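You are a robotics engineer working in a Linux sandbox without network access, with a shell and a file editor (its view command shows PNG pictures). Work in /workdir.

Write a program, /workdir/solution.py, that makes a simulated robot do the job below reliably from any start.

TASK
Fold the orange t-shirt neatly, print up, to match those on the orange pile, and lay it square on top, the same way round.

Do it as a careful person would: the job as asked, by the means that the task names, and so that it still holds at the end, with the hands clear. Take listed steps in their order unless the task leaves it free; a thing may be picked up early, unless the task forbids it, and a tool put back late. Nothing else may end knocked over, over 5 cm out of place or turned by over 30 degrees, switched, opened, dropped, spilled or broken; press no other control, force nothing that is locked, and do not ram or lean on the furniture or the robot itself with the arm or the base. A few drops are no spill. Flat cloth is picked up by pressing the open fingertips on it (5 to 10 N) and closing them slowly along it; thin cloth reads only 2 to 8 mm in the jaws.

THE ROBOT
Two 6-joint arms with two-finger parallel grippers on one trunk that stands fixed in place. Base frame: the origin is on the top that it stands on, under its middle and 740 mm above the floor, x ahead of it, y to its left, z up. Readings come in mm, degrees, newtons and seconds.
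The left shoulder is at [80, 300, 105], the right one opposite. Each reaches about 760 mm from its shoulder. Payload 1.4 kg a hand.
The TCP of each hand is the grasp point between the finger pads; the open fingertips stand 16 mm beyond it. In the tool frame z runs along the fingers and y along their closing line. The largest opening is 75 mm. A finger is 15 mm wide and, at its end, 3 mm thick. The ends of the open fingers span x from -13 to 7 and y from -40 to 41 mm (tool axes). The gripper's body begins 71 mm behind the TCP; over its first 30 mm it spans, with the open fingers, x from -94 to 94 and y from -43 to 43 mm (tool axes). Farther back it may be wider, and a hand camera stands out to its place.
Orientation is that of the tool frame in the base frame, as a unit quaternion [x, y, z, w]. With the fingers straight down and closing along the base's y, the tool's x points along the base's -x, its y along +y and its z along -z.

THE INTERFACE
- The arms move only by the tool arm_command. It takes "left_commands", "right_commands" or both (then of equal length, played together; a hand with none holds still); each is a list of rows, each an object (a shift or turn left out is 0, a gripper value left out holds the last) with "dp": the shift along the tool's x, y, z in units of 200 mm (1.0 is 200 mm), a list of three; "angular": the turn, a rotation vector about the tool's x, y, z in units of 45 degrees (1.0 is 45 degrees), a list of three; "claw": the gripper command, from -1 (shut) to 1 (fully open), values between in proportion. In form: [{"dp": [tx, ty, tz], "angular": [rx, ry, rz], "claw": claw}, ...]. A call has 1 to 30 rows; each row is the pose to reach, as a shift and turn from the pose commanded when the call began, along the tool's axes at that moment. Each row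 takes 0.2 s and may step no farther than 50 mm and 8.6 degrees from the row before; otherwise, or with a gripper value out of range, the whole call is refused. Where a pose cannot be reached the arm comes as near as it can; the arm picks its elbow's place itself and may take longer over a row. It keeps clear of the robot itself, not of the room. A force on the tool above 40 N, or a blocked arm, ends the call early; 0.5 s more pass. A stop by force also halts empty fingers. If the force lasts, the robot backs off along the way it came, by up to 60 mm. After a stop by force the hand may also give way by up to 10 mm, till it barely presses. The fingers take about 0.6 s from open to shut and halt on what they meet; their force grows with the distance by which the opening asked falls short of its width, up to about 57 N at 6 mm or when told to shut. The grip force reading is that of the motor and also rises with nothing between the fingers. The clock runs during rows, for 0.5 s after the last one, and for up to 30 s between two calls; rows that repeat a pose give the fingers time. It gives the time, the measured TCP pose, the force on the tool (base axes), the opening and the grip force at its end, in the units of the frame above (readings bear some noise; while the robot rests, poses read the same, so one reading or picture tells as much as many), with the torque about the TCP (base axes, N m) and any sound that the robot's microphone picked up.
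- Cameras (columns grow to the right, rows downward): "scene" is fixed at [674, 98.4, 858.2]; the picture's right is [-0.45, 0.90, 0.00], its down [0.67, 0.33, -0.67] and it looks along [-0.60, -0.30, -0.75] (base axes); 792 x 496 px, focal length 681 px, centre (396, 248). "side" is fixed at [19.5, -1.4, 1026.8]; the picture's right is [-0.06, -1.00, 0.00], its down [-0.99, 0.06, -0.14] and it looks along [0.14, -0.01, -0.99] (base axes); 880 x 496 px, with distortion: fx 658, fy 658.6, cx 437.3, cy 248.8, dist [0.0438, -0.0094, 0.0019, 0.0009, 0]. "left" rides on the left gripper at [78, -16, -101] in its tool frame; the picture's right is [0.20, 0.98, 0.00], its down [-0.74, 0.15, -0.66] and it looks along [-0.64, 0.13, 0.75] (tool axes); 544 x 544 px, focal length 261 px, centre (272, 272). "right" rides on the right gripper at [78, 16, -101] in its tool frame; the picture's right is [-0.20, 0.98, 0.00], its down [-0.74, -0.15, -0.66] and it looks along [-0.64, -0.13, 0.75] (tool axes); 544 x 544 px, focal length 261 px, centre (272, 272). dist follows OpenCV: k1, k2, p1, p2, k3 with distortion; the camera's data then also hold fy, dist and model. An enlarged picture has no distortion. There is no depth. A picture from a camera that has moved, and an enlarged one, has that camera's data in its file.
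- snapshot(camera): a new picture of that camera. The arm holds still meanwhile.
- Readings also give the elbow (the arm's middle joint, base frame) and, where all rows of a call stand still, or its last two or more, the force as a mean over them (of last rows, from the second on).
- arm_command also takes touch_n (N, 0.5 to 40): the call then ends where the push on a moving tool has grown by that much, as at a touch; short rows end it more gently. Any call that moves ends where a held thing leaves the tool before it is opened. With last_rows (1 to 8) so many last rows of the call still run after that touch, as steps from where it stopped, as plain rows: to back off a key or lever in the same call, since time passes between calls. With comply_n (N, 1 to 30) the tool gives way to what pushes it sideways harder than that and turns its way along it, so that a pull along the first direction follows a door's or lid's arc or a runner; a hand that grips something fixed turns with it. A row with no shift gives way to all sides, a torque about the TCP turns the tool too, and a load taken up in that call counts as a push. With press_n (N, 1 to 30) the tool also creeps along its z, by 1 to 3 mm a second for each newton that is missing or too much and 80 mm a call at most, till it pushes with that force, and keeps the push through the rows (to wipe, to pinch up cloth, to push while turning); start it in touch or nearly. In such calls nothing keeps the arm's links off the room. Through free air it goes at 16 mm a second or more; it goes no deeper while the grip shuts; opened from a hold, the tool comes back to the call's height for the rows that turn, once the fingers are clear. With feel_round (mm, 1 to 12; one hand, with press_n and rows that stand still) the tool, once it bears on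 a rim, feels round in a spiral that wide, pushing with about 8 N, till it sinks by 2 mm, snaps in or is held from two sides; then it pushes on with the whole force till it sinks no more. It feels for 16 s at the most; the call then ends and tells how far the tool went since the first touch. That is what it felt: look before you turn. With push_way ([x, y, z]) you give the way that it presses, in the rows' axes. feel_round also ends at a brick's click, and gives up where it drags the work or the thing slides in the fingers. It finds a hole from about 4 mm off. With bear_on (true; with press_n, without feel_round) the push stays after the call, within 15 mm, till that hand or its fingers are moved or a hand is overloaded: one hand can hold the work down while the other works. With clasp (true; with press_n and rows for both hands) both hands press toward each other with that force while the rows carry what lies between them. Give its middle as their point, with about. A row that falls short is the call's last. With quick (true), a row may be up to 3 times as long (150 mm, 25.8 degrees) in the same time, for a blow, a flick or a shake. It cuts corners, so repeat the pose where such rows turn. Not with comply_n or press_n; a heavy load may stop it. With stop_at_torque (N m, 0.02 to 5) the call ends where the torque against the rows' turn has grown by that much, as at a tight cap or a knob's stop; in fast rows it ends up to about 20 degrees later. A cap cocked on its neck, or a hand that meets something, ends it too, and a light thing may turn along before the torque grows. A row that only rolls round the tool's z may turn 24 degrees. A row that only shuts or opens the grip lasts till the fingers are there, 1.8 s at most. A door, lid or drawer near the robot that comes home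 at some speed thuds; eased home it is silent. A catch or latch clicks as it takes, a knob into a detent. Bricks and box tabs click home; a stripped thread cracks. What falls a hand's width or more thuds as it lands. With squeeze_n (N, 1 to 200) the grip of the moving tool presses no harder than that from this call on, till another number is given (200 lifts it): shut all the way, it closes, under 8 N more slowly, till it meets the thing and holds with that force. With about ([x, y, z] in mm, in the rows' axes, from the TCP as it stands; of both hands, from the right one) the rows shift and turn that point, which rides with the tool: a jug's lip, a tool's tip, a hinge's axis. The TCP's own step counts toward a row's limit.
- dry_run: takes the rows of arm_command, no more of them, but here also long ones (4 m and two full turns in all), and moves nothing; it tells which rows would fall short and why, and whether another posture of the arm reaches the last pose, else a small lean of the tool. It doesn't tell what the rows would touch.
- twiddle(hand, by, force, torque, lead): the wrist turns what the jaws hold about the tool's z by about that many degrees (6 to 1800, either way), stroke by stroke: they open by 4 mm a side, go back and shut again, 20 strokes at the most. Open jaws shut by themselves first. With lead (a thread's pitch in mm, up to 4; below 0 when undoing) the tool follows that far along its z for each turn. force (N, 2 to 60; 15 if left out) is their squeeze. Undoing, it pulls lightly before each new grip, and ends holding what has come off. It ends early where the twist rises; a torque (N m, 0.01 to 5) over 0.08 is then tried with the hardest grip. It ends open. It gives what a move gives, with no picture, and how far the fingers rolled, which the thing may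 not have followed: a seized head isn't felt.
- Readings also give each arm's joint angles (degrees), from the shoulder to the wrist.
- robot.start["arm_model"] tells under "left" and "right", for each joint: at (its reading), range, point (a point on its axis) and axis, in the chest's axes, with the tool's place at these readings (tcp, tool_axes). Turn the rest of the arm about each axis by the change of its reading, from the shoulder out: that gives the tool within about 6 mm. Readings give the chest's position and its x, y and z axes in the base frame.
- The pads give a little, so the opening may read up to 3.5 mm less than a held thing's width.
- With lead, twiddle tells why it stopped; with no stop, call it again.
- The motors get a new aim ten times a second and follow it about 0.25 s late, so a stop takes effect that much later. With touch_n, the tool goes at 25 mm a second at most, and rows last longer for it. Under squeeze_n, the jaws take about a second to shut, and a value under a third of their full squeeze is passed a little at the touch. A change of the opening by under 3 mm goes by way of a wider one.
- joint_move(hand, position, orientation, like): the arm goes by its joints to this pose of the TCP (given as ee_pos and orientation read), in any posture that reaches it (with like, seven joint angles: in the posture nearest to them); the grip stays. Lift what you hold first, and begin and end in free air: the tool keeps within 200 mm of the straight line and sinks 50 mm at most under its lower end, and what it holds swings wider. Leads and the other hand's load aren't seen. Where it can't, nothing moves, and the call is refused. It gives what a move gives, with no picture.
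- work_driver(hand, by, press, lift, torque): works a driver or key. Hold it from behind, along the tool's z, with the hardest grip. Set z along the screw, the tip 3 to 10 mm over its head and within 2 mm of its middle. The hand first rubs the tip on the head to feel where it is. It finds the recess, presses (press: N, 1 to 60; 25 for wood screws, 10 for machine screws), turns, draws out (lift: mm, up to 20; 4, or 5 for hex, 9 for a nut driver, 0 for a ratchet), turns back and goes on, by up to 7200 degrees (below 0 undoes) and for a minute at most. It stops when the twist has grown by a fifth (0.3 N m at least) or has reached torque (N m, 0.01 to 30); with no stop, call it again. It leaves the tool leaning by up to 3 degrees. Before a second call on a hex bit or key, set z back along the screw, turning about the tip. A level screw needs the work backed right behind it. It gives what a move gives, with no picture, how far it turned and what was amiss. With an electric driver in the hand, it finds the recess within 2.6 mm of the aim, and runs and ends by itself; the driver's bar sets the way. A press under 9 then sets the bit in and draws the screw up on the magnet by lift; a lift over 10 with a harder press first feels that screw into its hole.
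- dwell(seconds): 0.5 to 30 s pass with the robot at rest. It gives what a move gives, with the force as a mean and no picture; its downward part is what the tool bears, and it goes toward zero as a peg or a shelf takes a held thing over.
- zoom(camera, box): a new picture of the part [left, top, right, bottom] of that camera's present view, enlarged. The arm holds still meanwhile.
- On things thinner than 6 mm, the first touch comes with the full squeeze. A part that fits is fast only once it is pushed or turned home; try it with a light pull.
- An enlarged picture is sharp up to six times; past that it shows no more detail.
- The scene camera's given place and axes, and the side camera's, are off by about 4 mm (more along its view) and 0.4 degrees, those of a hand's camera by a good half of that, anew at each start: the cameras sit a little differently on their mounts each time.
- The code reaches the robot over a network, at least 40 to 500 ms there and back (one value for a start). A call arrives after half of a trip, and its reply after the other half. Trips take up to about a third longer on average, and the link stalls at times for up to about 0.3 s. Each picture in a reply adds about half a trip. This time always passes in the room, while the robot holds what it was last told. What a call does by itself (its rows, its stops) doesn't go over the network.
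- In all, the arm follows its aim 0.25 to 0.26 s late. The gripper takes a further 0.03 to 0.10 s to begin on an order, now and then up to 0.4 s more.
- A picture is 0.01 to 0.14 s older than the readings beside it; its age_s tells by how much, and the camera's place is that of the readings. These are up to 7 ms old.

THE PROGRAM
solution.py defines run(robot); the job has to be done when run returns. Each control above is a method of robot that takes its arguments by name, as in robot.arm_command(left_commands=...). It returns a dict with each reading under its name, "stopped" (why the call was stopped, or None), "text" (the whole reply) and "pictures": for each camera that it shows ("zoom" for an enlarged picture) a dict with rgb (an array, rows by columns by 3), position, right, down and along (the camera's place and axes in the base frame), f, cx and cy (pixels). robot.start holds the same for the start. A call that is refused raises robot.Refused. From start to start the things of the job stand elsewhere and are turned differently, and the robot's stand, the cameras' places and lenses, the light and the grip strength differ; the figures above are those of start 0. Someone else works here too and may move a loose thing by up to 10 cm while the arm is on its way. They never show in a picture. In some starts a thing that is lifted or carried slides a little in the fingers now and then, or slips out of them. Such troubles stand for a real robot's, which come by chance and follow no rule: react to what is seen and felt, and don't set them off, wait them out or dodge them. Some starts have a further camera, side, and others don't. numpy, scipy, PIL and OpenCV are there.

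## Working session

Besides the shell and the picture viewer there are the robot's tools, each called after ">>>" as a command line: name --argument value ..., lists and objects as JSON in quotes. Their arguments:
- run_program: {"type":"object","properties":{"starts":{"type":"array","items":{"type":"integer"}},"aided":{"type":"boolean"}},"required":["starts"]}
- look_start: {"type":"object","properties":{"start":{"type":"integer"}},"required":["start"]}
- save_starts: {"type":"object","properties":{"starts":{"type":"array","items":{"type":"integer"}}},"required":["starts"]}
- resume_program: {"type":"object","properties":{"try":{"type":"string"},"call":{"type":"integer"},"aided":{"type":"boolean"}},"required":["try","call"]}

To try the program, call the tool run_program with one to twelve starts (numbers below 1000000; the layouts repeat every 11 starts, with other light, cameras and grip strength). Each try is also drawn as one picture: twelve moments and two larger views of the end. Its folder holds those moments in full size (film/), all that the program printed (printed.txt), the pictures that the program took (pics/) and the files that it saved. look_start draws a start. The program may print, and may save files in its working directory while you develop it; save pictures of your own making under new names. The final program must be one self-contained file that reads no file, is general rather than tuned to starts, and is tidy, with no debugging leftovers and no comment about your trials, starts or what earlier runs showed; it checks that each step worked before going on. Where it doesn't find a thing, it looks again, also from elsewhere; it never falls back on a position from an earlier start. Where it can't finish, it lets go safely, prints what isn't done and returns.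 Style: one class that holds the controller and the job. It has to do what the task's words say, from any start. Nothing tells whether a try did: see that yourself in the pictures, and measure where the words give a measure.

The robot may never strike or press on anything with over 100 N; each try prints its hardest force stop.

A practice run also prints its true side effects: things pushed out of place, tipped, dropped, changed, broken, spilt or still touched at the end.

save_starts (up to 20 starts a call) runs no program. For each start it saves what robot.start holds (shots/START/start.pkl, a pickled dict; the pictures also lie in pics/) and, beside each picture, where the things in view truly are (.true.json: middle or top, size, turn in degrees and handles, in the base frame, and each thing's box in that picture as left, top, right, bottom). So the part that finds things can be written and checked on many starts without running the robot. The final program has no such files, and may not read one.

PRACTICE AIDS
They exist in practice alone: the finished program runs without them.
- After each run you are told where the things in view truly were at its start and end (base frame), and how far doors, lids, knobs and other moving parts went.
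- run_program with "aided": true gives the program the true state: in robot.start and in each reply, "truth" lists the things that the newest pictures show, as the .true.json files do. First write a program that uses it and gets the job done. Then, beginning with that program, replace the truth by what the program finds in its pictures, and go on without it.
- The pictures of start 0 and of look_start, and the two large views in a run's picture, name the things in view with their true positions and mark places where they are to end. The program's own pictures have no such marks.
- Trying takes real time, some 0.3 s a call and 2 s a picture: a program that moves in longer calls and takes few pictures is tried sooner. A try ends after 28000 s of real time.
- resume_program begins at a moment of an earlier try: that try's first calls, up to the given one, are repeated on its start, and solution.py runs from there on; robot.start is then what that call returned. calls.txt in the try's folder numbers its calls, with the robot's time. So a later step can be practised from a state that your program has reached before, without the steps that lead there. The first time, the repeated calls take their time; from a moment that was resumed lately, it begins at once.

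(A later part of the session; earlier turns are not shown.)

```bash
cd /workdir; wc -l src/*.py; cat src/a_head.py src/b_motion.py
```

```text
  125 src/a_head.py
  250 src/b_motion.py
  219 src/c_vision.py
  354 src/d_job.py
   90 src/z_dev.py
 1038 total
"""Fold the orange t-shirt like those on its pile and lay it square on top.

Lengths are in mm and angles in degrees, in the robot's base frame.
"""
from itertools import product

import cv2
import numpy as np
from scipy import ndimage, optimize
from scipy.spatial.distance import cdist
from scipy.spatial.transform import Rotation, Slerp

HANDS = ('left', 'right')
SIDE = {'left': 1, 'right': -1}
OTHER = {'left': 'right', 'right': 'left'}
BASE = {hand: np.array([60., 300 * SIDE[hand], 105]) for hand in HANDS}
UP = np.array([0., 0, 1])
UPPER_ARM, FOREARM, WRIST, ELBOW_BEND = 264.1, 252.2, 74.2, 13.75
JOINT_LOW = np.array([-145, -84, 44, -85, -85, -115])
JOINT_HIGH = np.array([145, 114, 171, 85, 85, 115])
JAW = 45

# The top view: a map of the table with x upward and y to the left.
CELL = 2.
MAP_X, MAP_Y = np.meshgrid(np.arange(680, -200, -CELL), np.arange(860, -860, -CELL), indexing='ij')

# Half the shirt's pattern, as (across from its middle, down from the top of the collar).
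COLLAR, SHOULDER, SLEEVE_TIP, CUFF, ARMPIT, HEM = map(np.array, (
    (52., 0), (148., 45), (260., 135), (199., 218), (166., 196), (166., 474)))
PATTERN = np.array([(0, 13), (30, 10), COLLAR, (60, 12), SHOULDER, (206, 85),
                    SLEEVE_TIP, CUFF, ARMPIT, HEM, (0, HEM[1])])
FOLDED_WIDTH, FOLDED_LENGTH = 215., 244.
PIVOT = 60  # A packet that is drawn by a corner turns about a point this far behind its middle.


def wrap(angle, period=360):
    return (angle + period / 2) % period - period / 2


def unit(vector):
    return vector / max(np.linalg.norm(vector), 1e-9)


def heading(vector):
    return np.degrees(np.arctan2(vector[..., 1], vector[..., 0]))


def towards(angle):
    return np.stack([np.cos(np.radians(angle)), np.sin(np.radians(angle))], -1)


def resample(line, step):
    """Points at even steps along a polyline."""
    along = np.r_[0, np.cumsum(np.linalg.norm(np.diff(line, axis=0), axis=1))]
    at = np.arange(0, along[-1], step)
    return np.stack([np.interp(at, along, line[:, k]) for k in range(line.shape[1])], 1)


def tool_axes(yaw, lean):
    """Tool frames: fingers down, back of the hand to `yaw`, then tipped towards the vector `lean`."""
    yaw, lean = np.radians(yaw), np.radians(lean)
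    tip = Rotation.from_rotvec(np.c_[lean[:, 1], -lean[:, 0], 0 * yaw])
    return (tip * Rotation.from_rotvec(yaw[:, None] * UP)).as_matrix() @ np.diag([-1., 1, -1])


def solve_arm(hand, at, axes):
    """For tool poses: whether the joints allow each, and balls (x, y, z, radius) that cover the arm."""
    def dot(a, b):
        return (a * b).sum(-1)

    def on_tool(*point):
        return at + axes @ np.array(point, float)

    wrist = on_tool(-44, 0, -166)
    swing = heading(wrist - BASE[hand])
    out = np.c_[towards(swing), 0 * swing]
    across = np.cross(UP, out)
    fingers = axes[:, :, 2]
    pitch = np.arctan2(dot(fingers, out), -fingers[:, 2])
    front = out * np.cos(pitch)[:, None] + UP * np.sin(pitch)[:, None]
    knuckle = wrist + WRIST * np.cross(front, across)
    shoulder = BASE[hand] + 20 * out
    far, high = dot(knuckle - shoulder, out), (knuckle - shoulder)[:, 2]
    cosine = (far ** 2 + high ** 2 - UPPER_ARM ** 2 - FOREARM ** 2) / (2 * UPPER_ARM * FOREARM)
    bend = np.arccos(np.clip(cosine, -1, 1))
    lift = np.arctan2(far, high) - np.arctan2(FOREARM * np.sin(bend), UPPER_ARM + FOREARM * np.cos(bend))
    roll = np.arctan2(dot(np.cross(-front, axes[:, :, 0]), fingers), dot(-front, axes[:, :, 0]))
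    joints = np.c_[swing, np.degrees(lift), np.degrees(bend) + ELBOW_BEND,
                   wrap(180 - np.degrees(pitch + lift + bend) - ELBOW_BEND),
                   np.degrees(np.arcsin(np.clip(dot(fingers, across), -1, 1))), np.degrees(roll)]
    allowed = ((joints > JOINT_LOW) & (joints < JOINT_HIGH)).all(1)
    elbow = shoulder + UPPER_ARM * (out * np.sin(lift)[:, None] + UP * np.cos(lift)[:, None])
    parts = [(shoulder, elbow, 5, 42), (elbow, knuckle, 6, 42), (wrist, wrist + 75 * front, 2, 35),
             (wrist, on_tool(-44, 0, -105), 2, 36),
             (on_tool(-75, -28, -80), on_tool(-75, 28, -80), 2, 22),
             (on_tool(-10, -28, -65), on_tool(-10, 28, -65), 2, 22),
             (on_tool(25, 0, -110), on_tool(80, -16 * SIDE[hand], -101), 2, 20),
             (on_tool(-12, 0, -25), on_tool(-3, 0, 5), 2, 18)]
    balls = [np.c_[a + (b - a) * k, np.full(len(at), radius)]
             for a, b, count, radius in parts for k in np.linspace(0, 1, count)]
    return allowed, np.stack(balls, 1)


def arm_gaps(left, right):
    """The gap between the arms for each pairing of their postures, given as balls."""
    left, right = left[:, 2:], right[:, 2:]
    gaps = cdist(left[..., :3].reshape(-1, 3), right[..., :3].reshape(-1, 3))
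    gaps -= left[..., 3].reshape(-1, 1)
    gaps -= right[..., 3].ravel()
    return gaps.reshape(left.shape[:2] + right.shape[:2]).min((1, 3))


class ShirtFolder:
    """The arms' controller, the cameras' reading and the job."""

    def __init__(self, robot):
        self.robot = robot
        self.state = robot.start
        self.cameras = [name for name in ('side', 'scene') if name in robot.start['pictures']]
        self.sent, self.aim = {}, {hand: np.full(7, 75.) for hand in HANDS}
        self.adopt_readings()
        self.wall = self.edge = self.limit = np.inf
        self.hem_side = 1
        self.rest_joints = {}

    # ------------------------------------------------------------------ moving

    def pose(self, hand):
        return (np.array(self.state[hand + '_ee_pos'], float),
                Rotation.from_quat(self.state[hand + '_orientation']).as_matrix())

    def free(self, hand, at, axes):
        """Which tool poses are in reach and clear of the wall, the table, the camera pole and the arm itself."""
        allowed, balls = solve_arm(hand, at, axes)
        x, y, z, radius = np.moveaxis(balls, -1, 0)
        foot = np.sqrt((x - BASE[hand][0]) ** 2 + (y - BASE[hand][1]) ** 2 + np.maximum(z - 150, 0) ** 2) - radius
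        camera = np.linalg.norm(balls[:, :5, :3] - balls[:, -3:-2, :3], axis=2) - radius[:, :5] - radius[:, -3:-2]
        return (allowed & ((x + radius).max(1) < self.wall - 14) & ((np.hypot(x, y) - radius).min(1) > 32)
                & (foot[:, -8:].min(1) > 64) & (camera.min(1) > 20)
                & ((z - radius)[:, :-2].min(1) > np.minimum(at[:, 2] - 10, 12)))

    def postures(self, hand, aims):
        """Tool frames for aims (x, y, z, yaw, lean x, lean y), each tipped no more than it must be."""
        tips = np.r_[np.arange(0, 130, 1.5), np.arange(-1.5, -40, -1.5)]
        every = np.repeat(aims, len(tips), 0)
        lean = every[:, 4:6] + np.tile(tips, len(aims))[:, None] * towards(heading(every[:, :3] - BASE[hand]))
        axes = tool_axes(every[:, 3], lean)
        good = self.free(hand, every[:, :3], axes).reshape(len(aims), -1)
        if not good.any(1).all():
            raise RuntimeError(f'the {hand} hand cannot reach {np.round(aims[np.argmin(good.any(1))])}')
        least = np.argmin(np.where(good, np.abs(tips), np.inf), 1)
        return axes.reshape(len(aims), -1, 3, 3)[np.arange(len(aims)), least]

    def plan(self, legs, step=48, turn=8.3):
        """Poses, row by row, for straight legs. A leg gives each hand its new at, yaw, lean or jaw."""
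        hands = [hand for hand in HANDS if any(hand in leg for leg in legs)]
        aim = {hand: self.aim[hand] for hand in hands}
        path = {hand: [(*self.sent[hand], 0)] for hand in hands}
        knots = np.linspace(0, 1, 13)
        for leg in legs:
            lines, cost = {}, np.zeros(len(knots) - 1)
            for hand in hands:
                goal, end = leg.get(hand, {}), aim[hand].copy()
                end[:3] = goal.get('at', end[:3] + goal.get('by', 0))
                end[3] = goal.get('yaw', end[3])
                end[4:6] = goal.get('lean', end[4:6])
                end[6] = goal.get('jaw', end[6])
                aims = aim[hand] + knots[:, None] * (end - aim[hand])
                frames = Rotation.from_matrix([path[hand][-1][1], *self.postures(hand, aims[1:])])
                cost = np.maximum(cost, np.degrees((frames[:-1].inv() * frames[1:]).magnitude()) / turn)
                cost = np.maximum(cost, np.linalg.norm(aims[1, :3] - aims[0, :3]) / leg.get('step', step))
                lines[hand] = aim[hand], end, Slerp(knots, frames)
                aim[hand] = end
            spent = np.r_[0, np.cumsum(cost + 1e-6)]
            count = max(int(np.ceil(spent[-1] - 1e-3)), leg.get('rows', 1))
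            for share in np.interp(np.arange(1, count + 1) / count * spent[-1], spent, knots):
                for hand, (begin, end, frames) in lines.items():
                    now = begin + share * (end - begin)
                    path[hand].append((now[:3], frames(share).as_matrix(), now[6] if leg.get('slowly') else end[6]))
        return {hand: rows[1:] for hand, rows in path.items()}, aim

    def commands(self, path):
        """Poses as rows relative to the poses last commanded."""
        rows = {}
        for hand, poses in path.items():
            at, axes = self.sent[hand]
            rows[hand + '_commands'] = [
                {'dp': (axes.T @ (to - at) / 200).tolist(),
                 'angular': (np.degrees(Rotation.from_matrix(axes.T @ frame).as_rotvec()) / 45).tolist(),
                 'claw': float(jaw / 37.5 - 1)} for to, frame, jaw in poses]
        return rows

    def move(self, *legs, quick=False):
        """Play the legs; raises RuntimeError where the arms did not get to the end."""
        path, aim = self.plan(legs, 140, 25) if quick else self.plan(legs)
        for first in range(0, len(next(iter(path.values()))), 30):
            part = {hand: poses[first:first + 30] for hand, poses in path.items()}
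            self.state = self.robot.arm_command(**self.commands(part), **({'quick': True} if quick else {}))
            self.sent.update({hand: poses[-1][:2] for hand, poses in part.items()})
            lag = max(np.linalg.norm(self.pose(hand)[0] - self.sent[hand][0]) for hand in part)
            if self.state['stopped'] or 'out of reach' in self.state['text'] or lag > 60:
                self.adopt_readings()
                raise RuntimeError(f"a move ended early ({self.state['stopped'] or 'it fell short'})")
        self.aim.update(aim)

    def adopt_readings(self):
        """Take the measured poses for the commanded ones, as after a stop."""
        for hand in HANDS:
            at, axes = self.sent[hand] = self.pose(hand)
            lean = np.degrees(np.arccos(np.clip(-axes[2, 2], -1, 1))) * unit(axes[:2, 2])
            back = tool_axes(np.zeros(1), lean[None])[0].T @ axes[:, 0]
            outward = self.outward(hand, at)
            yaw = outward + wrap(-heading(back) - outward)
            self.aim[hand] = np.r_[at, yaw, lean, self.aim[hand][6]]

    def passable(self, *legs):
        """Whether the arms could play these legs without meeting each other."""
        try:
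            path, _ = self.plan(legs)
        except RuntimeError:
            return False
        rows = len(next(iter(path.values())))
        some = np.unique(np.linspace(0, rows - 1, 30).round().astype(int))
        reply = self.robot.dry_run(**self.commands({hand: [poses[k] for k in some] for hand, poses in path.items()}))
        return 'short' not in reply['text']

    @staticmethod
    def outward(hand, at):
        return heading(np.asarray(at[:2]) - BASE[hand][:2])

    @staticmethod
    def ahead(at):
        """The place, or one before it from where a hand gets round its own foot."""
        return np.maximum(at, [240, -np.inf, 0])

    def resting(self, hand):
        """A place from where the arm hides little of the table."""
        at = [320, 345 * SIDE[hand], 360]
        return {'at': at, 'yaw': self.outward(hand, at), 'lean': 0, 'jaw': JAW}

    def travel(self, *legs):
        """Play the legs with the hands together or in turn, whichever keeps them apart; false where neither does."""
        in_turn = [[{hand: leg[hand]} for leg in legs] for hand in legs[0]]
        for way in (legs, sum(in_turn, []), sum(in_turn[::-1], [])):
            if self.passable(*way):
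                self.move(*way)
                return True
        return False

    def release(self, hands=HANDS, rest=True):
        """Open the fingers, draw them up out of the cloth and go to rest."""
        self.move({**{hand: {'by': UP, 'jaw': JAW} for hand in hands}, 'rows': 3}, {hand: {'by': 55 * UP} for hand in hands})
        legs = [{hand: {'at': self.ahead(self.aim[hand][:3] + 50 * UP)} for hand in hands}]
        if rest:
            legs += [{hand: {'at': [max(self.aim[hand][0], 270), max(SIDE[hand] * self.aim[hand][1], -150) * SIDE[hand], 280],
                             'lean': 0} for hand in hands},
                     {hand: self.resting(hand) for hand in hands}]
        if not self.travel(*legs):
            self.recover()

    def recover(self):
        """Set down what is held, open both hands and bring them to rest by their joints."""
        holding = [hand for hand in HANDS if self.aim[hand][6] < 10 and self.aim[hand][2] > 150]
        down = {hand: {'at': [300, 140 * SIDE[hand], 130], 'yaw': -35 * SIDE[hand], 'lean': 0} for hand in holding}
        for legs in ([down] if down else [], [{**{hand: {'jaw': JAW} for hand in HANDS}, 'rows': 3}],
                     [{hand: {'by': max(200 - self.aim[hand][2], 0) * UP} for hand in HANDS}]):
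            try:
                if legs:
                    self.move(*legs)
            except RuntimeError:
                pass
        for hand in sorted(HANDS, key=lambda h: -SIDE[h] * self.aim[h][1]):
            rest = self.resting(hand)
            aim = np.r_[rest['at'], rest['yaw'], 0, 0, JAW]
            axes = self.postures(hand, aim[None])[0]
            self.state = self.robot.joint_move(hand=hand, position=rest['at'], like=self.rest_joints[hand],
                                               orientation=Rotation.from_matrix(axes).as_quat().tolist())
            self.aim[hand], self.sent[hand] = aim, (aim[:3], axes)

    # ---------------------------------------------------------------- pinching

    def pinch_poses(self, hand, spot, inward, height=0, play=25, jaw=JAW):
        """Ways to set both fingertips at `spot`, closing across the direction `inward`, as (cost, goal)."""
        back, skew, tip = (grid.ravel() for grid in np.meshgrid(
            [180, 0], play * np.arange(-2.4, 2.5, .4), np.arange(-25, 36, 5.), indexing='ij'))
        outward = self.outward(hand, spot)
        yaw = outward + wrap(inward + back + skew - outward)
        lean = tip[:, None] * towards(yaw)
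        axes = tool_axes(yaw, lean)
        at = np.r_[spot, height] - 16 * axes[:, :, 2] * [1, 1, 0]
        good = self.free(hand, at + 5 * UP, axes) & self.free(hand, at + 85 * UP, axes) & (np.abs(yaw - outward) < 110)
        cost = (skew / play) ** 2 + (tip / 25) ** 2 + ((yaw - outward) / 110) ** 2
        return [(cost[k], {'at': at[k] + 70 * UP, 'yaw': yaw[k], 'lean': lean[k], 'jaw': jaw}) for k in np.flatnonzero(good)]

    def best_pair(self, ways, drops=(0,)):
        """From the hands' (cost, goal) lists, the cheapest goals that keep the arms apart: (cost, goals)."""
        ways = {hand: sorted(options, key=lambda way: way[0])[:90] for hand, options in ways.items()}
        if not all(ways.values()):
            return np.inf, None

        def balls(hand, drop):
            if hand not in ways:
                return solve_arm(hand, *(part[None] for part in self.sent[hand]))[1]
            at, yaw, lean = (np.array([goal[key] for _, goal in ways[hand]]) for key in ('at', 'yaw', 'lean'))
            return solve_arm(hand, at - drop * UP, tool_axes(yaw, lean))[1]

        gaps = np.min([arm_gaps(balls('left', drop), balls('right', drop)) for drop in drops], 0)
        costs = np.add.outer(*([cost for cost, _ in ways.get(hand, [(0, None)])] for hand in HANDS))
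        costs = costs + np.exp((36 - gaps) / 12)
        best = np.unravel_index(np.argmin(costs), costs.shape)
        return costs[best], {hand: ways[hand][k][1] for hand, k in zip(HANDS, best) if hand in ways}

    def keep_apart(self, stops):
        """Legs through stops of {hand: (at, yaw)}, with the hands turned and tipped so that the arms stay apart."""
        change = np.array(list(product((-10, 0, 10), *[(-21, -12, -5, 0, 5, 12, 21)] * 2)))
        last, legs = {hand: np.r_[0, self.aim[hand][4:6]] for hand in HANDS}, []
        for stop in stops:
            ways = {}
            for hand, (at, yaw) in stop.items():
                new = last[hand] + change
                good = self.free(hand, np.tile(at, (len(new), 1)), tool_axes(yaw + new[:, 0], new[:, 1:]))
                cost = (change ** 2).sum(1) / 900 + (new ** 2) @ [1 / 400, 1 / 3600, 1 / 3600]
                ways[hand] = [(cost[k], {'at': at, 'yaw': yaw + new[k, 0], 'lean': new[k, 1:]}) for k in np.flatnonzero(good)]
            goals = self.best_pair(ways)[1]
            if not goals:
                raise RuntimeError('the arms cannot pass each other')
            last = {hand: np.r_[goal['yaw'] - stop[hand][1], goal['lean']] for hand, goal in goals.items()}
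            legs.append(goals)
        return legs

    def hover(self, goals):
        """Bring open hands to their goals from above; false where there is no way."""
        above = {hand: {**goal, 'at': self.ahead(goal['at'] + 40 * UP)} for hand, goal in goals.items()}
        return self.travel(above, goals)

    def pinch(self, goals, height=0, lift=45 * UP):
        """From their goals, press the open fingertips on the cloth, close them slowly along it and lift a little."""
        spots, depths = {}, {}
        for hand, goal in goals.items():
            spots[hand] = np.r_[goal['at'][:2] - .7 * (self.pose(hand)[0] - self.sent[hand][0])[:2], height + 20]
            depths[hand] = (np.sum((spots[hand] - BASE[hand])[:2] ** 2) + 230 ** 2) / 1e4

        def pressed(rise, **goal):
            return {hand: {'at': at + (rise - depths[hand]) * UP, **goal} for hand, at in spots.items()}

        self.move({hand: {'at': at + 8 * UP} for hand, at in spots.items()},
                  {**pressed(2), 'step': 15}, pressed(1.6),
                  {**pressed(.6, jaw=0), 'rows': 5, 'slowly': True}, {**pressed(0), 'rows': 3},
                  {hand: {'at': at + 5 * UP} for hand, at in spots.items()},
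                  {**{hand: {'at': at + lift} for hand, at in spots.items()}, 'step': 30})
        return all(self.holds(hand) for hand in goals)

    def holds(self, hand):
        return self.aim[hand][6] < 10 and self.state[hand + '_grip_width'] > .8

    def pinch_any(self, *choices, height=0, lift=45 * UP, **options):
        """Pinch by the best of some choices of {hand: (spot, inward)}; gives the one that holds, or None."""
        found = []
        for grips in choices:
            cost, goals = self.best_pair({hand: self.pinch_poses(hand, *grip, height, **options)
                                          for hand, grip in grips.items()}, (-15, 65))
            found.append((cost, cost - sum(SIDE[hand] * spot[1] for hand, (spot, _) in grips.items()) / 100, goals, grips))
        for cost, _, goals, grips in sorted(found, key=lambda way: way[1]):
            if cost < 20 and self.hover(goals):
                if self.pinch(goals, height, lift):
                    return grips
                self.release(list(goals))
                break
        return None

    def rolled(self, hand, at, yaw, most=103):
        """The yaw nearest to the one asked that the wrist allows here."""
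        outward = self.outward(hand, at)
        return np.clip(yaw, outward - most, outward + most)
```

```bash
cd /workdir; cat src/c_vision.py
```

```text
    # ----------------------------------------------------------------- looking

    @staticmethod
    def project(picture, points):
        """Column, row and depth of base-frame points in a picture."""
        ray = points - np.asarray(picture['position'])
        depth = ray @ np.asarray(picture['along'])
        x, y = (ray @ np.asarray(picture[axis]) / np.maximum(depth, 1) for axis in ('right', 'down'))
        if picture.get('dist') is not None:
            k1, k2, p1, p2, k3 = picture['dist']
            r = np.minimum(x * x + y * y, 3)
            gain = 1 + k1 * r + k2 * r ** 2 + k3 * r ** 3
            x, y = (x * gain + 2 * p1 * x * y + p2 * (r + 2 * x * x),
                    y * gain + p1 * (r + 2 * y * y) + 2 * p2 * x * y)
        return picture['cx'] + picture['f'] * x, picture['cy'] + picture.get('fy', picture['f']) * y, depth

    @staticmethod
    def orange(rgb):
        shade = np.log(cv2.GaussianBlur(rgb.astype('f4'), (0, 0), .7) + 4)
        return (shade[..., 0] - shade[..., 1] > .33) & (shade[..., 1] - shade[..., 2] > .3)

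    def top_view(self, picture, height):
        """A picture laid on the map at a height: what is orange, what is in sight, and its colours."""
        rgb = np.ascontiguousarray(picture['rgb'])
        arms = [solve_arm(hand, *(part[None] for part in self.pose(hand)))[1][0] for hand in HANDS]
        posts = [np.c_[np.linspace([x, y, 0], [x, y, top], 40), np.full(40, radius)]
                 for x, y, top, radius in ((0, 0, 950, 18), (60, 300, 105, 36), (60, -300, 105, 36))]
        balls = np.vstack(arms + posts)
        hidden = np.zeros(rgb.shape[:2], 'u1')
        for column, row, depth, radius in zip(*self.project(picture, balls[:, :3]), balls[:, 3]):
            if depth > 60 and max(abs(column), abs(row)) < 5000:
                cv2.circle(hidden, (int(column), int(row)), int((radius + 14) * picture['f'] / depth), 1, -1)
        cloth = self.orange(rgb)
        column, row, depth = self.project(picture, np.dstack([MAP_X, MAP_Y, np.full_like(MAP_X, height)]))

        def onto_map(image):
            return cv2.remap(image, column.astype('f4') - .5, row.astype('f4') - .5, cv2.INTER_LINEAR)

        seen = (onto_map(((hidden == 0) | cloth).astype('f4')) > .9) & (depth > 0)
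        return (onto_map(cloth.astype('f4')) > .5) & seen, seen, onto_map(rgb)

    def snapshot(self, camera):
        return self.robot.snapshot(camera=camera)['pictures'][camera]

    def look(self, height=5):
        """The shirt as the fixed cameras see it: its mask, outline, print, and where the table is in sight."""
        cloth, seen = np.zeros((2,) + MAP_X.shape, bool)
        rgb = np.zeros(MAP_X.shape + (3,), 'u1')
        for camera in self.cameras:
            orange, visible, colours = self.top_view(self.snapshot(camera), height)
            new = visible & ~seen
            cloth[new], rgb[new] = orange[new], colours[new]
            seen |= visible
        cloth &= np.abs(MAP_Y) < 360
        labels, count = ndimage.label(ndimage.binary_fill_holes(ndimage.binary_closing(cloth, iterations=2)))
        if not count:
            raise RuntimeError('the shirt is not in sight')
        mask = labels == 1 + np.argmax(np.bincount(labels.ravel())[1:])
        border = max(cv2.findContours(mask.astype('u1'), cv2.RETR_EXTERNAL, cv2.CHAIN_APPROX_NONE)[0], key=len)[:, 0]
        border = np.c_[MAP_X[border[:, 1], 0], MAP_Y[0, border[:, 0]]]
        outline = resample(ndimage.gaussian_filter1d(border, 1.2, axis=0, mode='wrap'), 4)
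        printed = ndimage.binary_erosion(mask, iterations=4) & ~cloth & seen & (rgb[..., 2] > 1.8 * np.median(rgb[cloth][:, 2]))
        return {'mask': mask, 'seen': seen, 'rgb': rgb, 'outline': outline, 'print': printed,
                'points': np.c_[MAP_X[mask], MAP_Y[mask]]}

    def survey_table(self):
        """Find how far the table goes, and whether a wall or a drop ends it."""
        found = []
        for camera in self.cameras:
            orange, seen, rgb = self.top_view(self.snapshot(camera), 0)
            shade = np.ma.array(np.log(rgb.mean(2) + 4), mask=orange | ~seen | (np.abs(MAP_Y) > 300))
            change = np.abs(shade[:-4] - shade[2:-2]) + np.abs(shade[4:] - shade[2:-2])
            strength = np.ma.median(change, 1).filled(0) * (change.count(1) > 40) * (MAP_X[2:-2, 0] > 380)
            row = np.argmax(strength) + 2
            if strength.max() > .09 and row > 6:
                beyond, before = np.ma.median(shade[max(row - 20, 0):row - 3]), np.ma.median(shade[row + 30:row + 50])
                found.append((MAP_X[row, 0], bool(beyond - before < -.5)))
        self.edge, drop = found[0] if found else (540., False)
        self.wall = np.inf if drop else self.edge
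        self.limit = self.edge - (12 if drop else 56)

    @staticmethod
    def sample(image, points, order=1):
        """Values of a map at table points."""
        cells = [(MAP_X[0, 0] - points[..., 0]) / CELL, (MAP_Y[0, 0] - points[..., 1]) / CELL]
        return ndimage.map_coordinates(image.astype('f4'), cells, order=order, mode='nearest')

    @staticmethod
    def match(outline, shape, usable):
        """Where a piece of the pattern fits the outline best: the error, and a function that places its points."""
        chain = resample(shape, 4)
        centre = chain.mean(0)
        best = (np.inf,)
        for direction in (1, -1):
            index = (np.arange(len(outline))[:, None] + direction * np.arange(len(chain))) % len(outline)
            pieces = outline[index] @ [1, 1j]
            middle = pieces.mean(1, keepdims=True)
            flip = np.array([1, 1j * direction])
            model = (chain - centre) @ flip
            turn = np.exp(1j * np.angle((pieces - middle) @ model.conj()))[:, None]
            error = np.sqrt(np.mean(np.abs(pieces - middle - turn * model) ** 2, 1))
            error += 1e3 * (1 - usable[index].mean(1))
            k = np.argmin(error)
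            if error[k] < best[0]:
                best = error[k], middle[k, 0], turn[k, 0], flip
        error, middle, turn, flip = best

        def place(point):
            z = middle + turn * ((point - centre) @ flip)
            return np.array([z.real, z.imag])

        return error, place

    @staticmethod
    def bends(outline, span=6):
        """How sharply the outline turns at each point; corners are positive, notches negative."""
        ahead, behind = np.roll(outline, -span, 0) - outline, outline - np.roll(outline, span, 0)
        return wrap(heading(ahead) - heading(behind))

    def corner_near(self, view, spot, within=30):
        """The sharpest corner of the outline near a spot, or the spot itself."""
        outline = view['outline']
        distance = np.linalg.norm(outline - spot, axis=1)
        score = np.where(distance < within, self.bends(outline) - distance / 2, -np.inf)
        return outline[np.argmax(score)] if score.max() > 25 else spot

    def grip_at(self, view, tip, depth=18):
        """A grip on a tip of the cloth: (spot, direction into the cloth), kept on the table and off the wall."""
        points = view['points']
        distance = np.linalg.norm(points - tip, axis=1)
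        inward = unit(points[distance < distance.min() + 45].mean(0) - tip)
        spot = tip + depth * inward
        spot[0] = min(spot[0], self.limit)
        return spot, heading(inward)

    def find_sleeve(self, view):
        """A sleeve that lies free on the far side: its tip and where that puts the other shoulder, or None."""
        outline, best = view['outline'], (7.5, None)
        for opening, underarm, splay in product((1, .8, .62), (1, .4), (60, 90, 120)):
            cuff = SLEEVE_TIP + opening * (CUFF - SLEEVE_TIP)
            armpit = cuff + underarm * (ARMPIT - CUFF)
            shape = np.array([(SHOULDER + PATTERN[5]) / 2, PATTERN[5], SLEEVE_TIP, cuff, armpit,
                              armpit + 55 * towards(splay)])
            error, place = self.match(outline, shape, outline[:, 0] > 190)
            error += (1 - opening) * 2 + (1 - underarm) * 2 + abs(splay - 90) / 50
            if error < best[0]:
                best = error, (self.corner_near(view, place(SLEEVE_TIP)), place(SHOULDER * [-1, 1]))
        return best[1]

    def find_corner(self, view, ends):
        """A free corner from which a straight edge, as long as a hem, runs to one of the held ends: (corner, hand)."""
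        outline, found = view['outline'], []
        bends = self.bends(outline, 8)
        peaks = (bends > 55) & (bends == ndimage.maximum_filter1d(bends, 15, mode='wrap'))
        for k, (hand, end), way in product(np.flatnonzero(peaks), ends.items(), (1, -1)):
            corner = self.corner_near(view, outline[k], 15)
            edge = outline[(k + way * np.arange(4, 42)) % len(outline)] - corner
            along = unit(end - corner)
            stray = np.abs(edge @ [-along[1], along[0]]).mean()
            length = np.linalg.norm(end - corner)
            if corner[0] > end[0] + 90 and 170 < length < 350 and edge[-1] @ along > 130 and stray < 22:
                found.append((stray - length / 10, corner, hand))
        return min(found, key=lambda one: one[0])[1:] if found else None

    def find_hem(self, view):
        """Both hem corners, where the hem lies free at its full length."""
        best = (np.inf,)
        for half in (HEM[0], HEM[0] - 12):
            shape = np.array([[half, 360], [half, HEM[1]], [-half, HEM[1]], [-half, 360]])
            error, place = self.match(view['outline'], shape, view['outline'][:, 0] > 190)
            if error < best[0]:
                best = error, place(shape[1]), place(shape[2])
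        return [self.corner_near(view, corner) for corner in best[1:]] if best[0] < 13 else None

    @staticmethod
    def find_flask(view):
        """The middle of the blue in the print, or None where the print does not show."""
        red, _, blue = np.moveaxis(view['rgb'].astype(float), -1, 0)
        found = view['print'] & (blue > 1.15 * red)
        return np.array([MAP_X[found].mean(), MAP_Y[found].mean()]) if found.sum() > 40 else None

    def on_table(self, lie, points):
        """Pattern points on the table, for a shirt with its collar at lie[:2] and its hem towards lie[2]."""
        points = np.asarray(points, float)
        return lie[:2] + points[..., :1] * self.hem_side * towards(lie[2] - 90) + points[..., 1:] * towards(lie[2])

    def in_pattern(self, lie, points):
        """Table points as (across, down) of a shirt that lies so."""
        return (points - lie[:2]) @ (self.on_table(lie, np.eye(2)) - lie[:2]).T

    def fit_pattern(self, view, down, whole):
        """Fit the pattern, whole or without its near side, to a shirt with its hem roughly towards `down`.

        Gives the lie, how much the shirt is shorter than the pattern, and the misfit of the body and of the sleeves.
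        """
        rim = resample(np.vstack([PATTERN[::-1] * [-1, 1], PATTERN[1:]]), 6)
        rim = rim[whole | (rim[:, 0] > -75)]
        mask = view['mask']
        distance = CELL * (ndimage.distance_transform_edt(~mask) - ndimage.distance_transform_edt(mask))
        clear = ndimage.binary_erosion(view['seen'], iterations=4) & (MAP_X < self.edge - 8)
        sleeve = (np.abs(rim[:, 0]) > 150) & (rim[:, 1] < 235)
        lie = np.array([0., 0, down])
        across, along = self.in_pattern(lie, view['points']).T
        side = np.percentile(across[along > along.max() - 180], 98)
        fit = np.r_[self.on_table(lie, [side - HEM[0], along.max() - HEM[1] + 10]), down, 10]

        def laid(fit):
            return self.on_table(fit, rim - np.outer(rim[:, 1] > 260, [0, fit[3]]))

        for scale in (30, 12, 5):
            used = self.sample(clear, laid(fit), 0) > 0
            if used.sum() < 60:
                return fit[:3], 0, np.inf, np.inf
            fit = optimize.least_squares(
                lambda fit: np.r_[self.sample(distance, laid(fit)[used]) * np.where(sleeve[used], .4, 1), fit[3] / 8],
                fit, loss='cauchy', f_scale=scale, x_scale=[1, 1, .2, 1]).x
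        error = np.abs(self.sample(distance, laid(fit)))
        return fit[:3], fit[3], np.percentile(error[used & ~sleeve], 95), np.percentile(np.r_[0, error[used & sleeve]], 90)
```

```bash
cd /workdir; cat src/d_job.py
```

```text
    # ------------------------------------------------------- spreading the shirt

    def pinch_tip(self, view, tip, hands=HANDS):
        """Pinch a tip with the hand that suits it best; gives that hand, or None after a miss."""
        grip = self.grip_at(view, tip)
        return next(iter(self.pinch_any(*({hand: grip} for hand in hands)) or [None]))

    def draw_out(self, hand):
        """Let the shirt hang from one hand, then trail it across the table."""
        def to(x, y, z):
            at = [x, SIDE[hand] * y, z]
            return {hand: {'at': at, 'yaw': self.outward(hand, at), 'lean': 0}}

        self.move(to(290, 50, 350), to(290, -30, 600))
        self.move(to(290, -30, 490), to(290, -30, 610), to(290, -30, 490), to(290, -30, 600), quick=True)
        self.move(to(270, -170, 540), to(310, 290, 60))

    def take_ends(self, view, tip):
        """Take the shirt by a tip and by the end that then hangs lowest; false where that fails."""
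        hand = self.pinch_tip(view, tip)
        for again in (True, True, False):
            if not hand:
                return False
            self.draw_out(hand)
            for _ in range(2):
                view = self.look()
                distance = np.linalg.norm(view['points'] - self.pose(hand)[0][:2], axis=1)
                other = self.pinch_tip(view, view['points'][np.argmax(distance)], [OTHER[hand]])
                if other:
                    break
            if other and distance.max() > (400 if again else 250):
                return True
            self.release([hand])
            hand = other
        self.release()
        return False

    def hang_up(self, height, creased=False):
        """Raise the held edge level in front of the robot, pull it taut and shake the shirt out; gives its length.

        For a crease the hands turn along with it; else they face ahead.
        """
        left, right = (self.aim[hand][:2] for hand in HANDS)
        span, turn = np.linalg.norm(left - right), wrap(heading(left - right) - 90)
        legs = []
        for share, z in ((.1, 200), (.4, height - 100), (.7, height), (1, height)):
            middle = (1 - share) * (left + right) / 2 + share * np.array([385, 0])
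            legs.append({})
            for hand in HANDS:
                at = np.r_[middle + SIDE[hand] * span / 2 * towards(90 + (1 - share) * turn), z]
                at[0] = np.clip(at[0], 150 + .35 * z, self.wall - 70)
                yaw = self.aim[hand][3] - (share * turn if creased else min(1.5 * share, 1) * self.aim[hand][3])
                legs[-1][hand] = {'at': at, 'yaw': self.rolled(hand, at, yaw), 'lean': 0}
        self.move(*legs)
        if not all(map(self.holds, HANDS)):
            raise RuntimeError('the shirt slipped from a hand')
        while span < 620:
            span += 40
            self.move({hand: {'at': [385, SIDE[hand] * span / 2, height]} for hand in HANDS})
            reached = self.pose('left')[0][1] - self.pose('right')[0][1]
            if span - reached > 20:
                break
        self.move(*({hand: {'at': [x, SIDE[hand] * (reached + 8) / 2, height]} for hand in HANDS}
                    for x in (310, 420, 310, 385)), quick=True)
        return reached + 8

    def lay_across(self):
        """Hang the shirt up from both hands and lay it down towards the robot; true where a short edge is held.

        From a short edge it is laid at a slant, which brings a shoulder within reach of the other side's hand.
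        """
        span = self.hang_up(540)
        short = span < 375
        hang, far = (460, min(self.edge + 40, self.wall - 80, 500)) if short else (370, min(self.limit, 500))
        near, slant = 115 + np.clip(span - 350, 0, 200) * .55, -9 * self.hem_side * short
        slack = max(hang - 50 - far + near, 0)
        middle = (far + near) / 2 if short else near
        path = [(far, hang + 60), (far, hang), (middle, max(hang - far + middle, 50)),
                (middle, max(hang - far + middle - slack, 50)), (near, 50)]
        self.move(*({hand: {'at': np.r_[[near, 0] + (x - near) * towards(slant)
                                        + SIDE[hand] * span / 2 * towards(90 + slant), z]} for hand in HANDS}
                    for x, z in path))
        return short

    def better_grip(self, view):
        """With the shirt laid down in both hands, take one step towards holding both hem corners.

        A hem that lies free is taken at once; a free hem corner pairs with the one that is held;
        holding both sleeves frees the hem. False where no such grip was got.
        """
        ends = {hand: self.pose(hand)[0][:2] for hand in HANDS}
        hem = self.find_hem(view)
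        if hem:
            self.release(rest=False)
            return self.pinch_hem(view, hem)
        sleeve, corner = self.find_sleeve(view), self.find_corner(view, ends)
        tip = sleeve[0] if sleeve else view['points'][np.argmax(view['points'][:, 0])]
        hand = min(HANDS, key=lambda h: np.linalg.norm(ends[h] - (sleeve[1] if sleeve else tip)))
        if sleeve and np.linalg.norm(ends[hand] - tip) > 310:
            hand = OTHER[hand]
        elif corner and not (sleeve and np.linalg.norm(corner[0] - tip) < 60):
            tip, hand = corner[0], OTHER[corner[1]]
        elif tip[0] < ends[hand][0] + 90:
            return False
        self.release([hand], rest=False)
        return bool(self.pinch_tip(view, tip, [hand]))

    def pinch_hem(self, view, corners):
        corners = sorted(corners, key=lambda corner: -corner[1])
        return bool(self.pinch_any({hand: self.grip_at(view, corner) for hand, corner in zip(HANDS, corners)}))

    def fold_line(self, view, lie):
        """Points on the cloth along the fold line of one side, from the shoulder to the hem."""
        down = np.arange(-40, 560, 2.)
        line = self.on_table(lie, np.c_[FOLDED_WIDTH / 2 - 5 * down / HEM[1], down])
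        line = line[self.sample(view['mask'], line, 0) > 0]
        if len(line) < 100:
            raise RuntimeError('the shirt does not lie where it was seen')
        return line

    def lay_sideways(self, span, path, nearer=0):
        """Move the held side of the shirt through (x, z) points, its hem end `nearer` by so much, and let go."""
        span = np.sqrt(span ** 2 - nearer ** 2)
        legs = []
        for x, z in path:
            legs.append({'step': 30})
            for hand in HANDS:
                at = [min(x - nearer * (SIDE[hand] == self.hem_side), self.wall - 48), SIDE[hand] * span / 2, z]
                legs[-1][hand] = {'at': at, 'yaw': self.rolled(hand, at, self.aim[hand][3])}
        self.move(*legs)
        self.release()

    def turn_sideways(self, view, lie):
        """With the hem in both hands, trade one corner for the other side's shoulder and lay the shirt sideways."""
        hand = HANDS[self.hem_side > 0]
        line = self.fold_line(view, lie)[8:]
        line = line[line[:, 0] <= self.limit]
        self.release([hand], rest=False)
        shoulder = next((spot for spot in line[:40:5] if self.pinch_poses(hand, spot, lie[2], play=15)), line[40])
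        if not self.pinch_any({hand: (shoulder, lie[2])}, play=15):
            return False
        self.lay_sideways(self.hang_up(450), [(560, 430), (560, 365), (390, 190), (210, 32)], nearer=35)
        return True

    def open_out(self, view, attempt):
        """Work round the shirt till it lies flat from its hem, then lay it sideways; false where that fails."""
        hem, sleeve = self.find_hem(view), self.find_sleeve(view)
        outermost = view['points'][np.argmax(view['points'] @ towards(70 * np.sin(2.4 * attempt)))]
        if self.pinch_hem(view, hem) if hem else self.take_ends(view, sleeve[0] if sleeve and attempt else outermost):
            for _ in range(7):
                short = self.lay_across()
                view = self.look()
                lie, slack, body, _ = self.fit_pattern(view, 180 - 9 * self.hem_side, True)
                if short and body < 20 and slack < 90:
                    if self.turn_sideways(view, lie):
                        return True
                    break
                if not self.better_grip(view):
                    break
            self.release()
        return False

    # ----------------------------------------------------------------- folding

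    def hang_by_fold_line(self, view, lie):
        """Pinch both ends of the far side's fold line and lift the shirt, so that this side drops behind it."""
        hem_hand = HANDS[self.hem_side < 0]
        line = self.fold_line(view, lie)
        for inset in (0, 2, 4):
            hem = (line[-6 - inset], lie[2] + 90) if self.along else (line[-12 - inset], lie[2] + 180)
            if self.pinch_any({OTHER[hem_hand]: (line[8 + inset], lie[2]), hem_hand: hem}, play=10):
                if min(self.state[hand + '_grip_width'] for hand in HANDS) > 2.5 or inset == 4:
                    return self.hang_up(450, creased=True)
                self.move({hand: {'by': -35 * UP} for hand in HANDS})
                self.release(rest=False)
        raise RuntimeError('the side could not be pinched')

    def turn_over(self, view, lie):
        """Lay the shirt on its other face."""
        self.lay_sideways(self.hang_by_fold_line(view, lie), [(560, 430), (560, 365), (380, 190), (200, 32)])

    def fold_sides(self, view, lie):
        """From print up: lay one side on the table and the body back over it, with the other side hanging under."""
        far = min(self.limit, 470)
        edge = far - 171
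        path = [(edge + 100, 430), (edge + 100, 373), (edge - 65, 208), (edge - 65, 190), (far - 25, 45), (far, 26)]
        self.lay_sideways(self.hang_by_fold_line(view, lie), path)

    def measure_strip(self, view, lie):
        """The folded strip: its lie, its length, and per slice along it the places of its near and far edges."""
        lie = np.array(lie)
        for _ in range(2):
            across, down = self.in_pattern(lie, view['points']).T
            top, bottom = np.percentile(down, [.2, 99])
            levels = np.arange(top + 55, bottom - 15, 10)
            edges = np.array([[side(across[np.abs(down - level) < 3]) for side in (np.min, np.max)] for level in levels])
            slope, middle = np.polyfit(levels - top, edges.mean(1), 1)
            lie[:2] = self.on_table(lie, [middle, top])
            lie[2] -= self.hem_side * np.degrees(np.arctan(slope))
        return lie, bottom - top + 4, edges - edges.mean()

    def make_strip(self):
        """Get the shirt flat and both its sides folded under it; gives the strip's lie and its edges."""
        turns = None
        for attempt in range(self.ROUNDS):
            view = self.look()
            lie, slack, body, _ = self.fit_pattern(view, 90 * self.hem_side, False)
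            flask = self.find_flask(view)
            off = abs(self.in_pattern(lie, flask)[0]) if flask is not None else 0
            if turns is None or turns > 4 or body > 45 or slack > 130 or off > 30:
                turns = 0 if self.open_out(view, attempt) else None
            elif flask is None or body > 20 or abs(slack) > 25:
                self.turn_over(view, lie)
                turns += 1
            else:
                self.fold_sides(view, lie)
                lie, length, edges = self.measure_strip(self.look(10), [0, 0, 90 * self.hem_side])
                if self.neat(length, edges):
                    return lie, edges
                turns = None
        raise RuntimeError('the shirt would not lie flat')

    @staticmethod
    def neat(length, edges):
        widths = np.ptp(edges, axis=1)
        return length > HEM[1] - 40 and 170 < widths.min() and widths.max() < 255

    # --------------------------------------------------------------- the pile

    @staticmethod
    def on_packet(pose, point):
        """A point (towards the collar, to the left of that) of a folded shirt at pose (x, y, heading of the collar)."""
        return pose[..., :2] + point[0] * towards(pose[..., 2]) + point[1] * towards(pose[..., 2] + 90)

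    @staticmethod
    def trail(end, corner, length, turn):
        """The poses of a packet that is drawn by a corner along an arc to the pose `end`."""
        diagonal = heading(np.array(corner, float))
        collar = end[2] - turn * np.linspace(1, 0, 9)
        steps = length / 8 * towards((collar[1:] + collar[:-1]) / 2 + diagonal)
        pivot = end[:2] - PIVOT * towards(end[2] + diagonal) - np.r_[np.cumsum(steps[::-1], 0)[::-1], [[0, 0]]]
        return np.c_[pivot + PIVOT * towards(collar + diagonal), collar]

    def laying(self, pose, grips, yaws):
        """Stops of {hand: (at, yaw)} that lay the hanging packet down at a pose."""
        stops = []
        for back, z in ((255, 305), (250, 285), (200, 240), (150, 195), (100, 150), (50, 110), (0, 80)):
            stops.append({})
            for hand, (along, across) in grips.items():
                at = np.r_[self.on_packet(pose, (along + back, across)), z]
                outward = self.outward(hand, at)
                stops[-1][hand] = at, self.rolled(hand, at, outward + wrap(yaws[hand] + pose[2] - outward))
        return stops

    def plan_delivery(self, pile, grips, yaws):
        """Where both hands can lay the packet so that one can draw it onto the pile: that corner and the poses."""
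        hand = 'left' if pile[1] > 0 else 'right'
        corners = [(0, grips[hand]), (150, (75, 90)), (150, (75, -90))]
        rim = [(a * FOLDED_LENGTH / 2, b * FOLDED_WIDTH / 2) for a in (-1, 0, 1) for b in (-1, 0, 1)]
        ways = [(cost + length + 2 * abs(turn), corner, length, turn) for (cost, corner), length, turn
                in product(corners, range(0, 451, 25), range(-70, 71, 10)) if abs(turn) <= length / 5]
        for _, corner, length, turn in sorted(ways, key=lambda way: way[0]):
            poses = self.trail(pile, corner, length, turn)
            swept = np.vstack([self.on_packet(poses, point) for point in rim])
            if np.linalg.norm(swept - BASE[hand][:2], axis=1).min() < 60 or swept[:, 0].max() > min(self.edge + 30, self.wall):
                continue
            stops = self.laying(poses[0], grips, yaws)[::3]
            try:
                balls = {}
                for h in HANDS:
                    aims = np.array([np.r_[stop[h][0] + 12 * np.r_[towards(self.outward(h, stop[h][0])), 0], stop[h][1], 0, 0]
                                     for stop in stops])
                    balls[h] = solve_arm(h, aims[:, :3], self.postures(h, aims))[1]
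            except RuntimeError:
                continue
            if np.diag(arm_gaps(balls['left'], balls['right'])).min() > 25:
                return corner, poses
        raise RuntimeError('the pile is out of reach')

    def draw(self, hand, corner, poses, top):
        """Draw the packet by the held corner through the poses, and let go."""
        legs = []
        for pose in poses:
            at = np.r_[self.on_packet(pose, corner), top + 32]
            legs.append({hand: {'at': at, 'yaw': self.rolled(hand, at, self.aim[hand][3] + pose[2] - poses[0][2]),
                                'lean': 0}, 'step': 15})
        self.move(*legs, {hand: {'by': -6 * UP}})
        self.move({hand: {'by': UP, 'jaw': 30}, 'rows': 3}, {hand: {'by': 70 * UP}})

    def deliver(self, lie, edges, pile, top):
        """Lift the strip by its middle, which folds it in half, and lay it on the pile."""
        hand = 'left' if pile[1] > 0 else 'right'
        fold = FOLDED_LENGTH + 6
        ends = self.on_table(lie, np.c_[edges[18:22].mean(0) + [14, -14], [fold, fold]])
        spots = dict(zip((OTHER[hand], hand), ends[np.argsort(ends[:, 0])]))
        if not self.pinch_any({h: (spot, lie[2] + 90) for h, spot in spots.items()}, play=10):
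            raise RuntimeError('the middle could not be pinched')
        collar = pile[2] + wrap(lie[2] + 180 - pile[2])
        middle = ends.mean(0)
        grips = {h: (12 - FOLDED_LENGTH / 2, (spot - middle) @ towards(collar + 90)) for h, spot in spots.items()}
        yaws = {h: self.aim[h][3] - collar for h in HANDS}
        corner, poses = self.plan_delivery(pile, grips, yaws)
        laying = self.laying(poses[0], grips, yaws)
        goal = np.mean([laying[0][h][0][:2] for h in HANDS], 0)
        stops = []
        for share, z in [(0, z) for z in (110, 160, 210, 260)] + [(k, 305) for k in np.arange(0, 1, .1)]:
            turned = collar + share * (poses[0][2] - collar)
            stops.append({})
            for h in HANDS:
                at = np.r_[middle + share * (goal - middle) + grips[h][1] * towards(turned + 90), z]
                stops[-1][h] = at, self.rolled(h, at, yaws[h] + turned)
        legs = [{**leg, 'step': 30} for leg in self.keep_apart(stops + laying)]
        self.move(*legs[:len(stops)])
        self.move(*legs[len(stops):])
        self.release([OTHER[hand]])
        if corner != grips[hand]:
            self.move({hand: {'by': -12 * UP}})
            self.release([hand], rest=False)
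            if not self.pinch_any({hand: (self.on_packet(poses[0], corner), poses[0][2] + heading(np.array(corner)))},
                                  height=top, lift=12 * UP, play=10, jaw=75):
                raise RuntimeError('the packet could not be pinched')
        self.draw(hand, corner, poses, top)
        return hand

    def viewpoint(self, hand, centre, radius=185):
        """A goal from which the hand's camera sees all of a disc, as nearly from above as may be."""
        picture = self.robot.start['pictures'][hand]
        at, axes = (np.array(self.robot.start[hand + '_ee_pos']),
                    Rotation.from_quat(self.robot.start[hand + '_orientation']).as_matrix())
        mount = axes.T @ (picture['position'] - at)
        optics = axes.T @ np.array([picture[axis] for axis in ('right', 'down', 'along')]).T
        swing, reach, z, roll, tip, nod = (grid.ravel() for grid in np.meshgrid(
            self.outward(hand, centre) + np.arange(-45, 46, 15), np.arange(220, 421, 50), np.arange(220, 381, 40),
            np.arange(-100, 101, 25), np.arange(15, 56, 10), (0, -15, -30)))
        at = np.c_[BASE[hand][:2] + reach[:, None] * towards(swing), z]
        yaw = swing + roll
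        lean = tip[:, None] * towards(swing) + nod[:, None] * towards(yaw)
        axes = tool_axes(yaw, lean)
        rim = np.c_[centre + radius * towards(np.arange(0, 360, 30)), np.full(12, 30)]
        eye = at + axes @ mount
        ray = (rim - eye[:, None]) @ (axes @ optics)
        column, row = (ray[..., k] / np.maximum(ray[..., 2], 1) * picture['f'] for k in (0, 1))
        outside = np.maximum.reduce([np.abs(column) - picture['cx'] + 15, -row - picture['cy'] + 15, row + 15]).max(1)
        cost = 5 * np.maximum(outside, 0) + np.linalg.norm(eye[:, :2] - centre, axis=1) + .3 * z
        k = np.argmin(np.where(self.free(hand, at, axes), cost, np.inf))
        return {'at': at[k], 'yaw': yaw[k], 'lean': lean[k], 'jaw': 75}

    ROUNDS = 9

    def run(self):
        self.move({hand: self.resting(hand) for hand in HANDS})
        self.rest_joints = {hand: self.state[hand + '_joint angles'] for hand in HANDS}
        self.survey_table()
        self.job()
```

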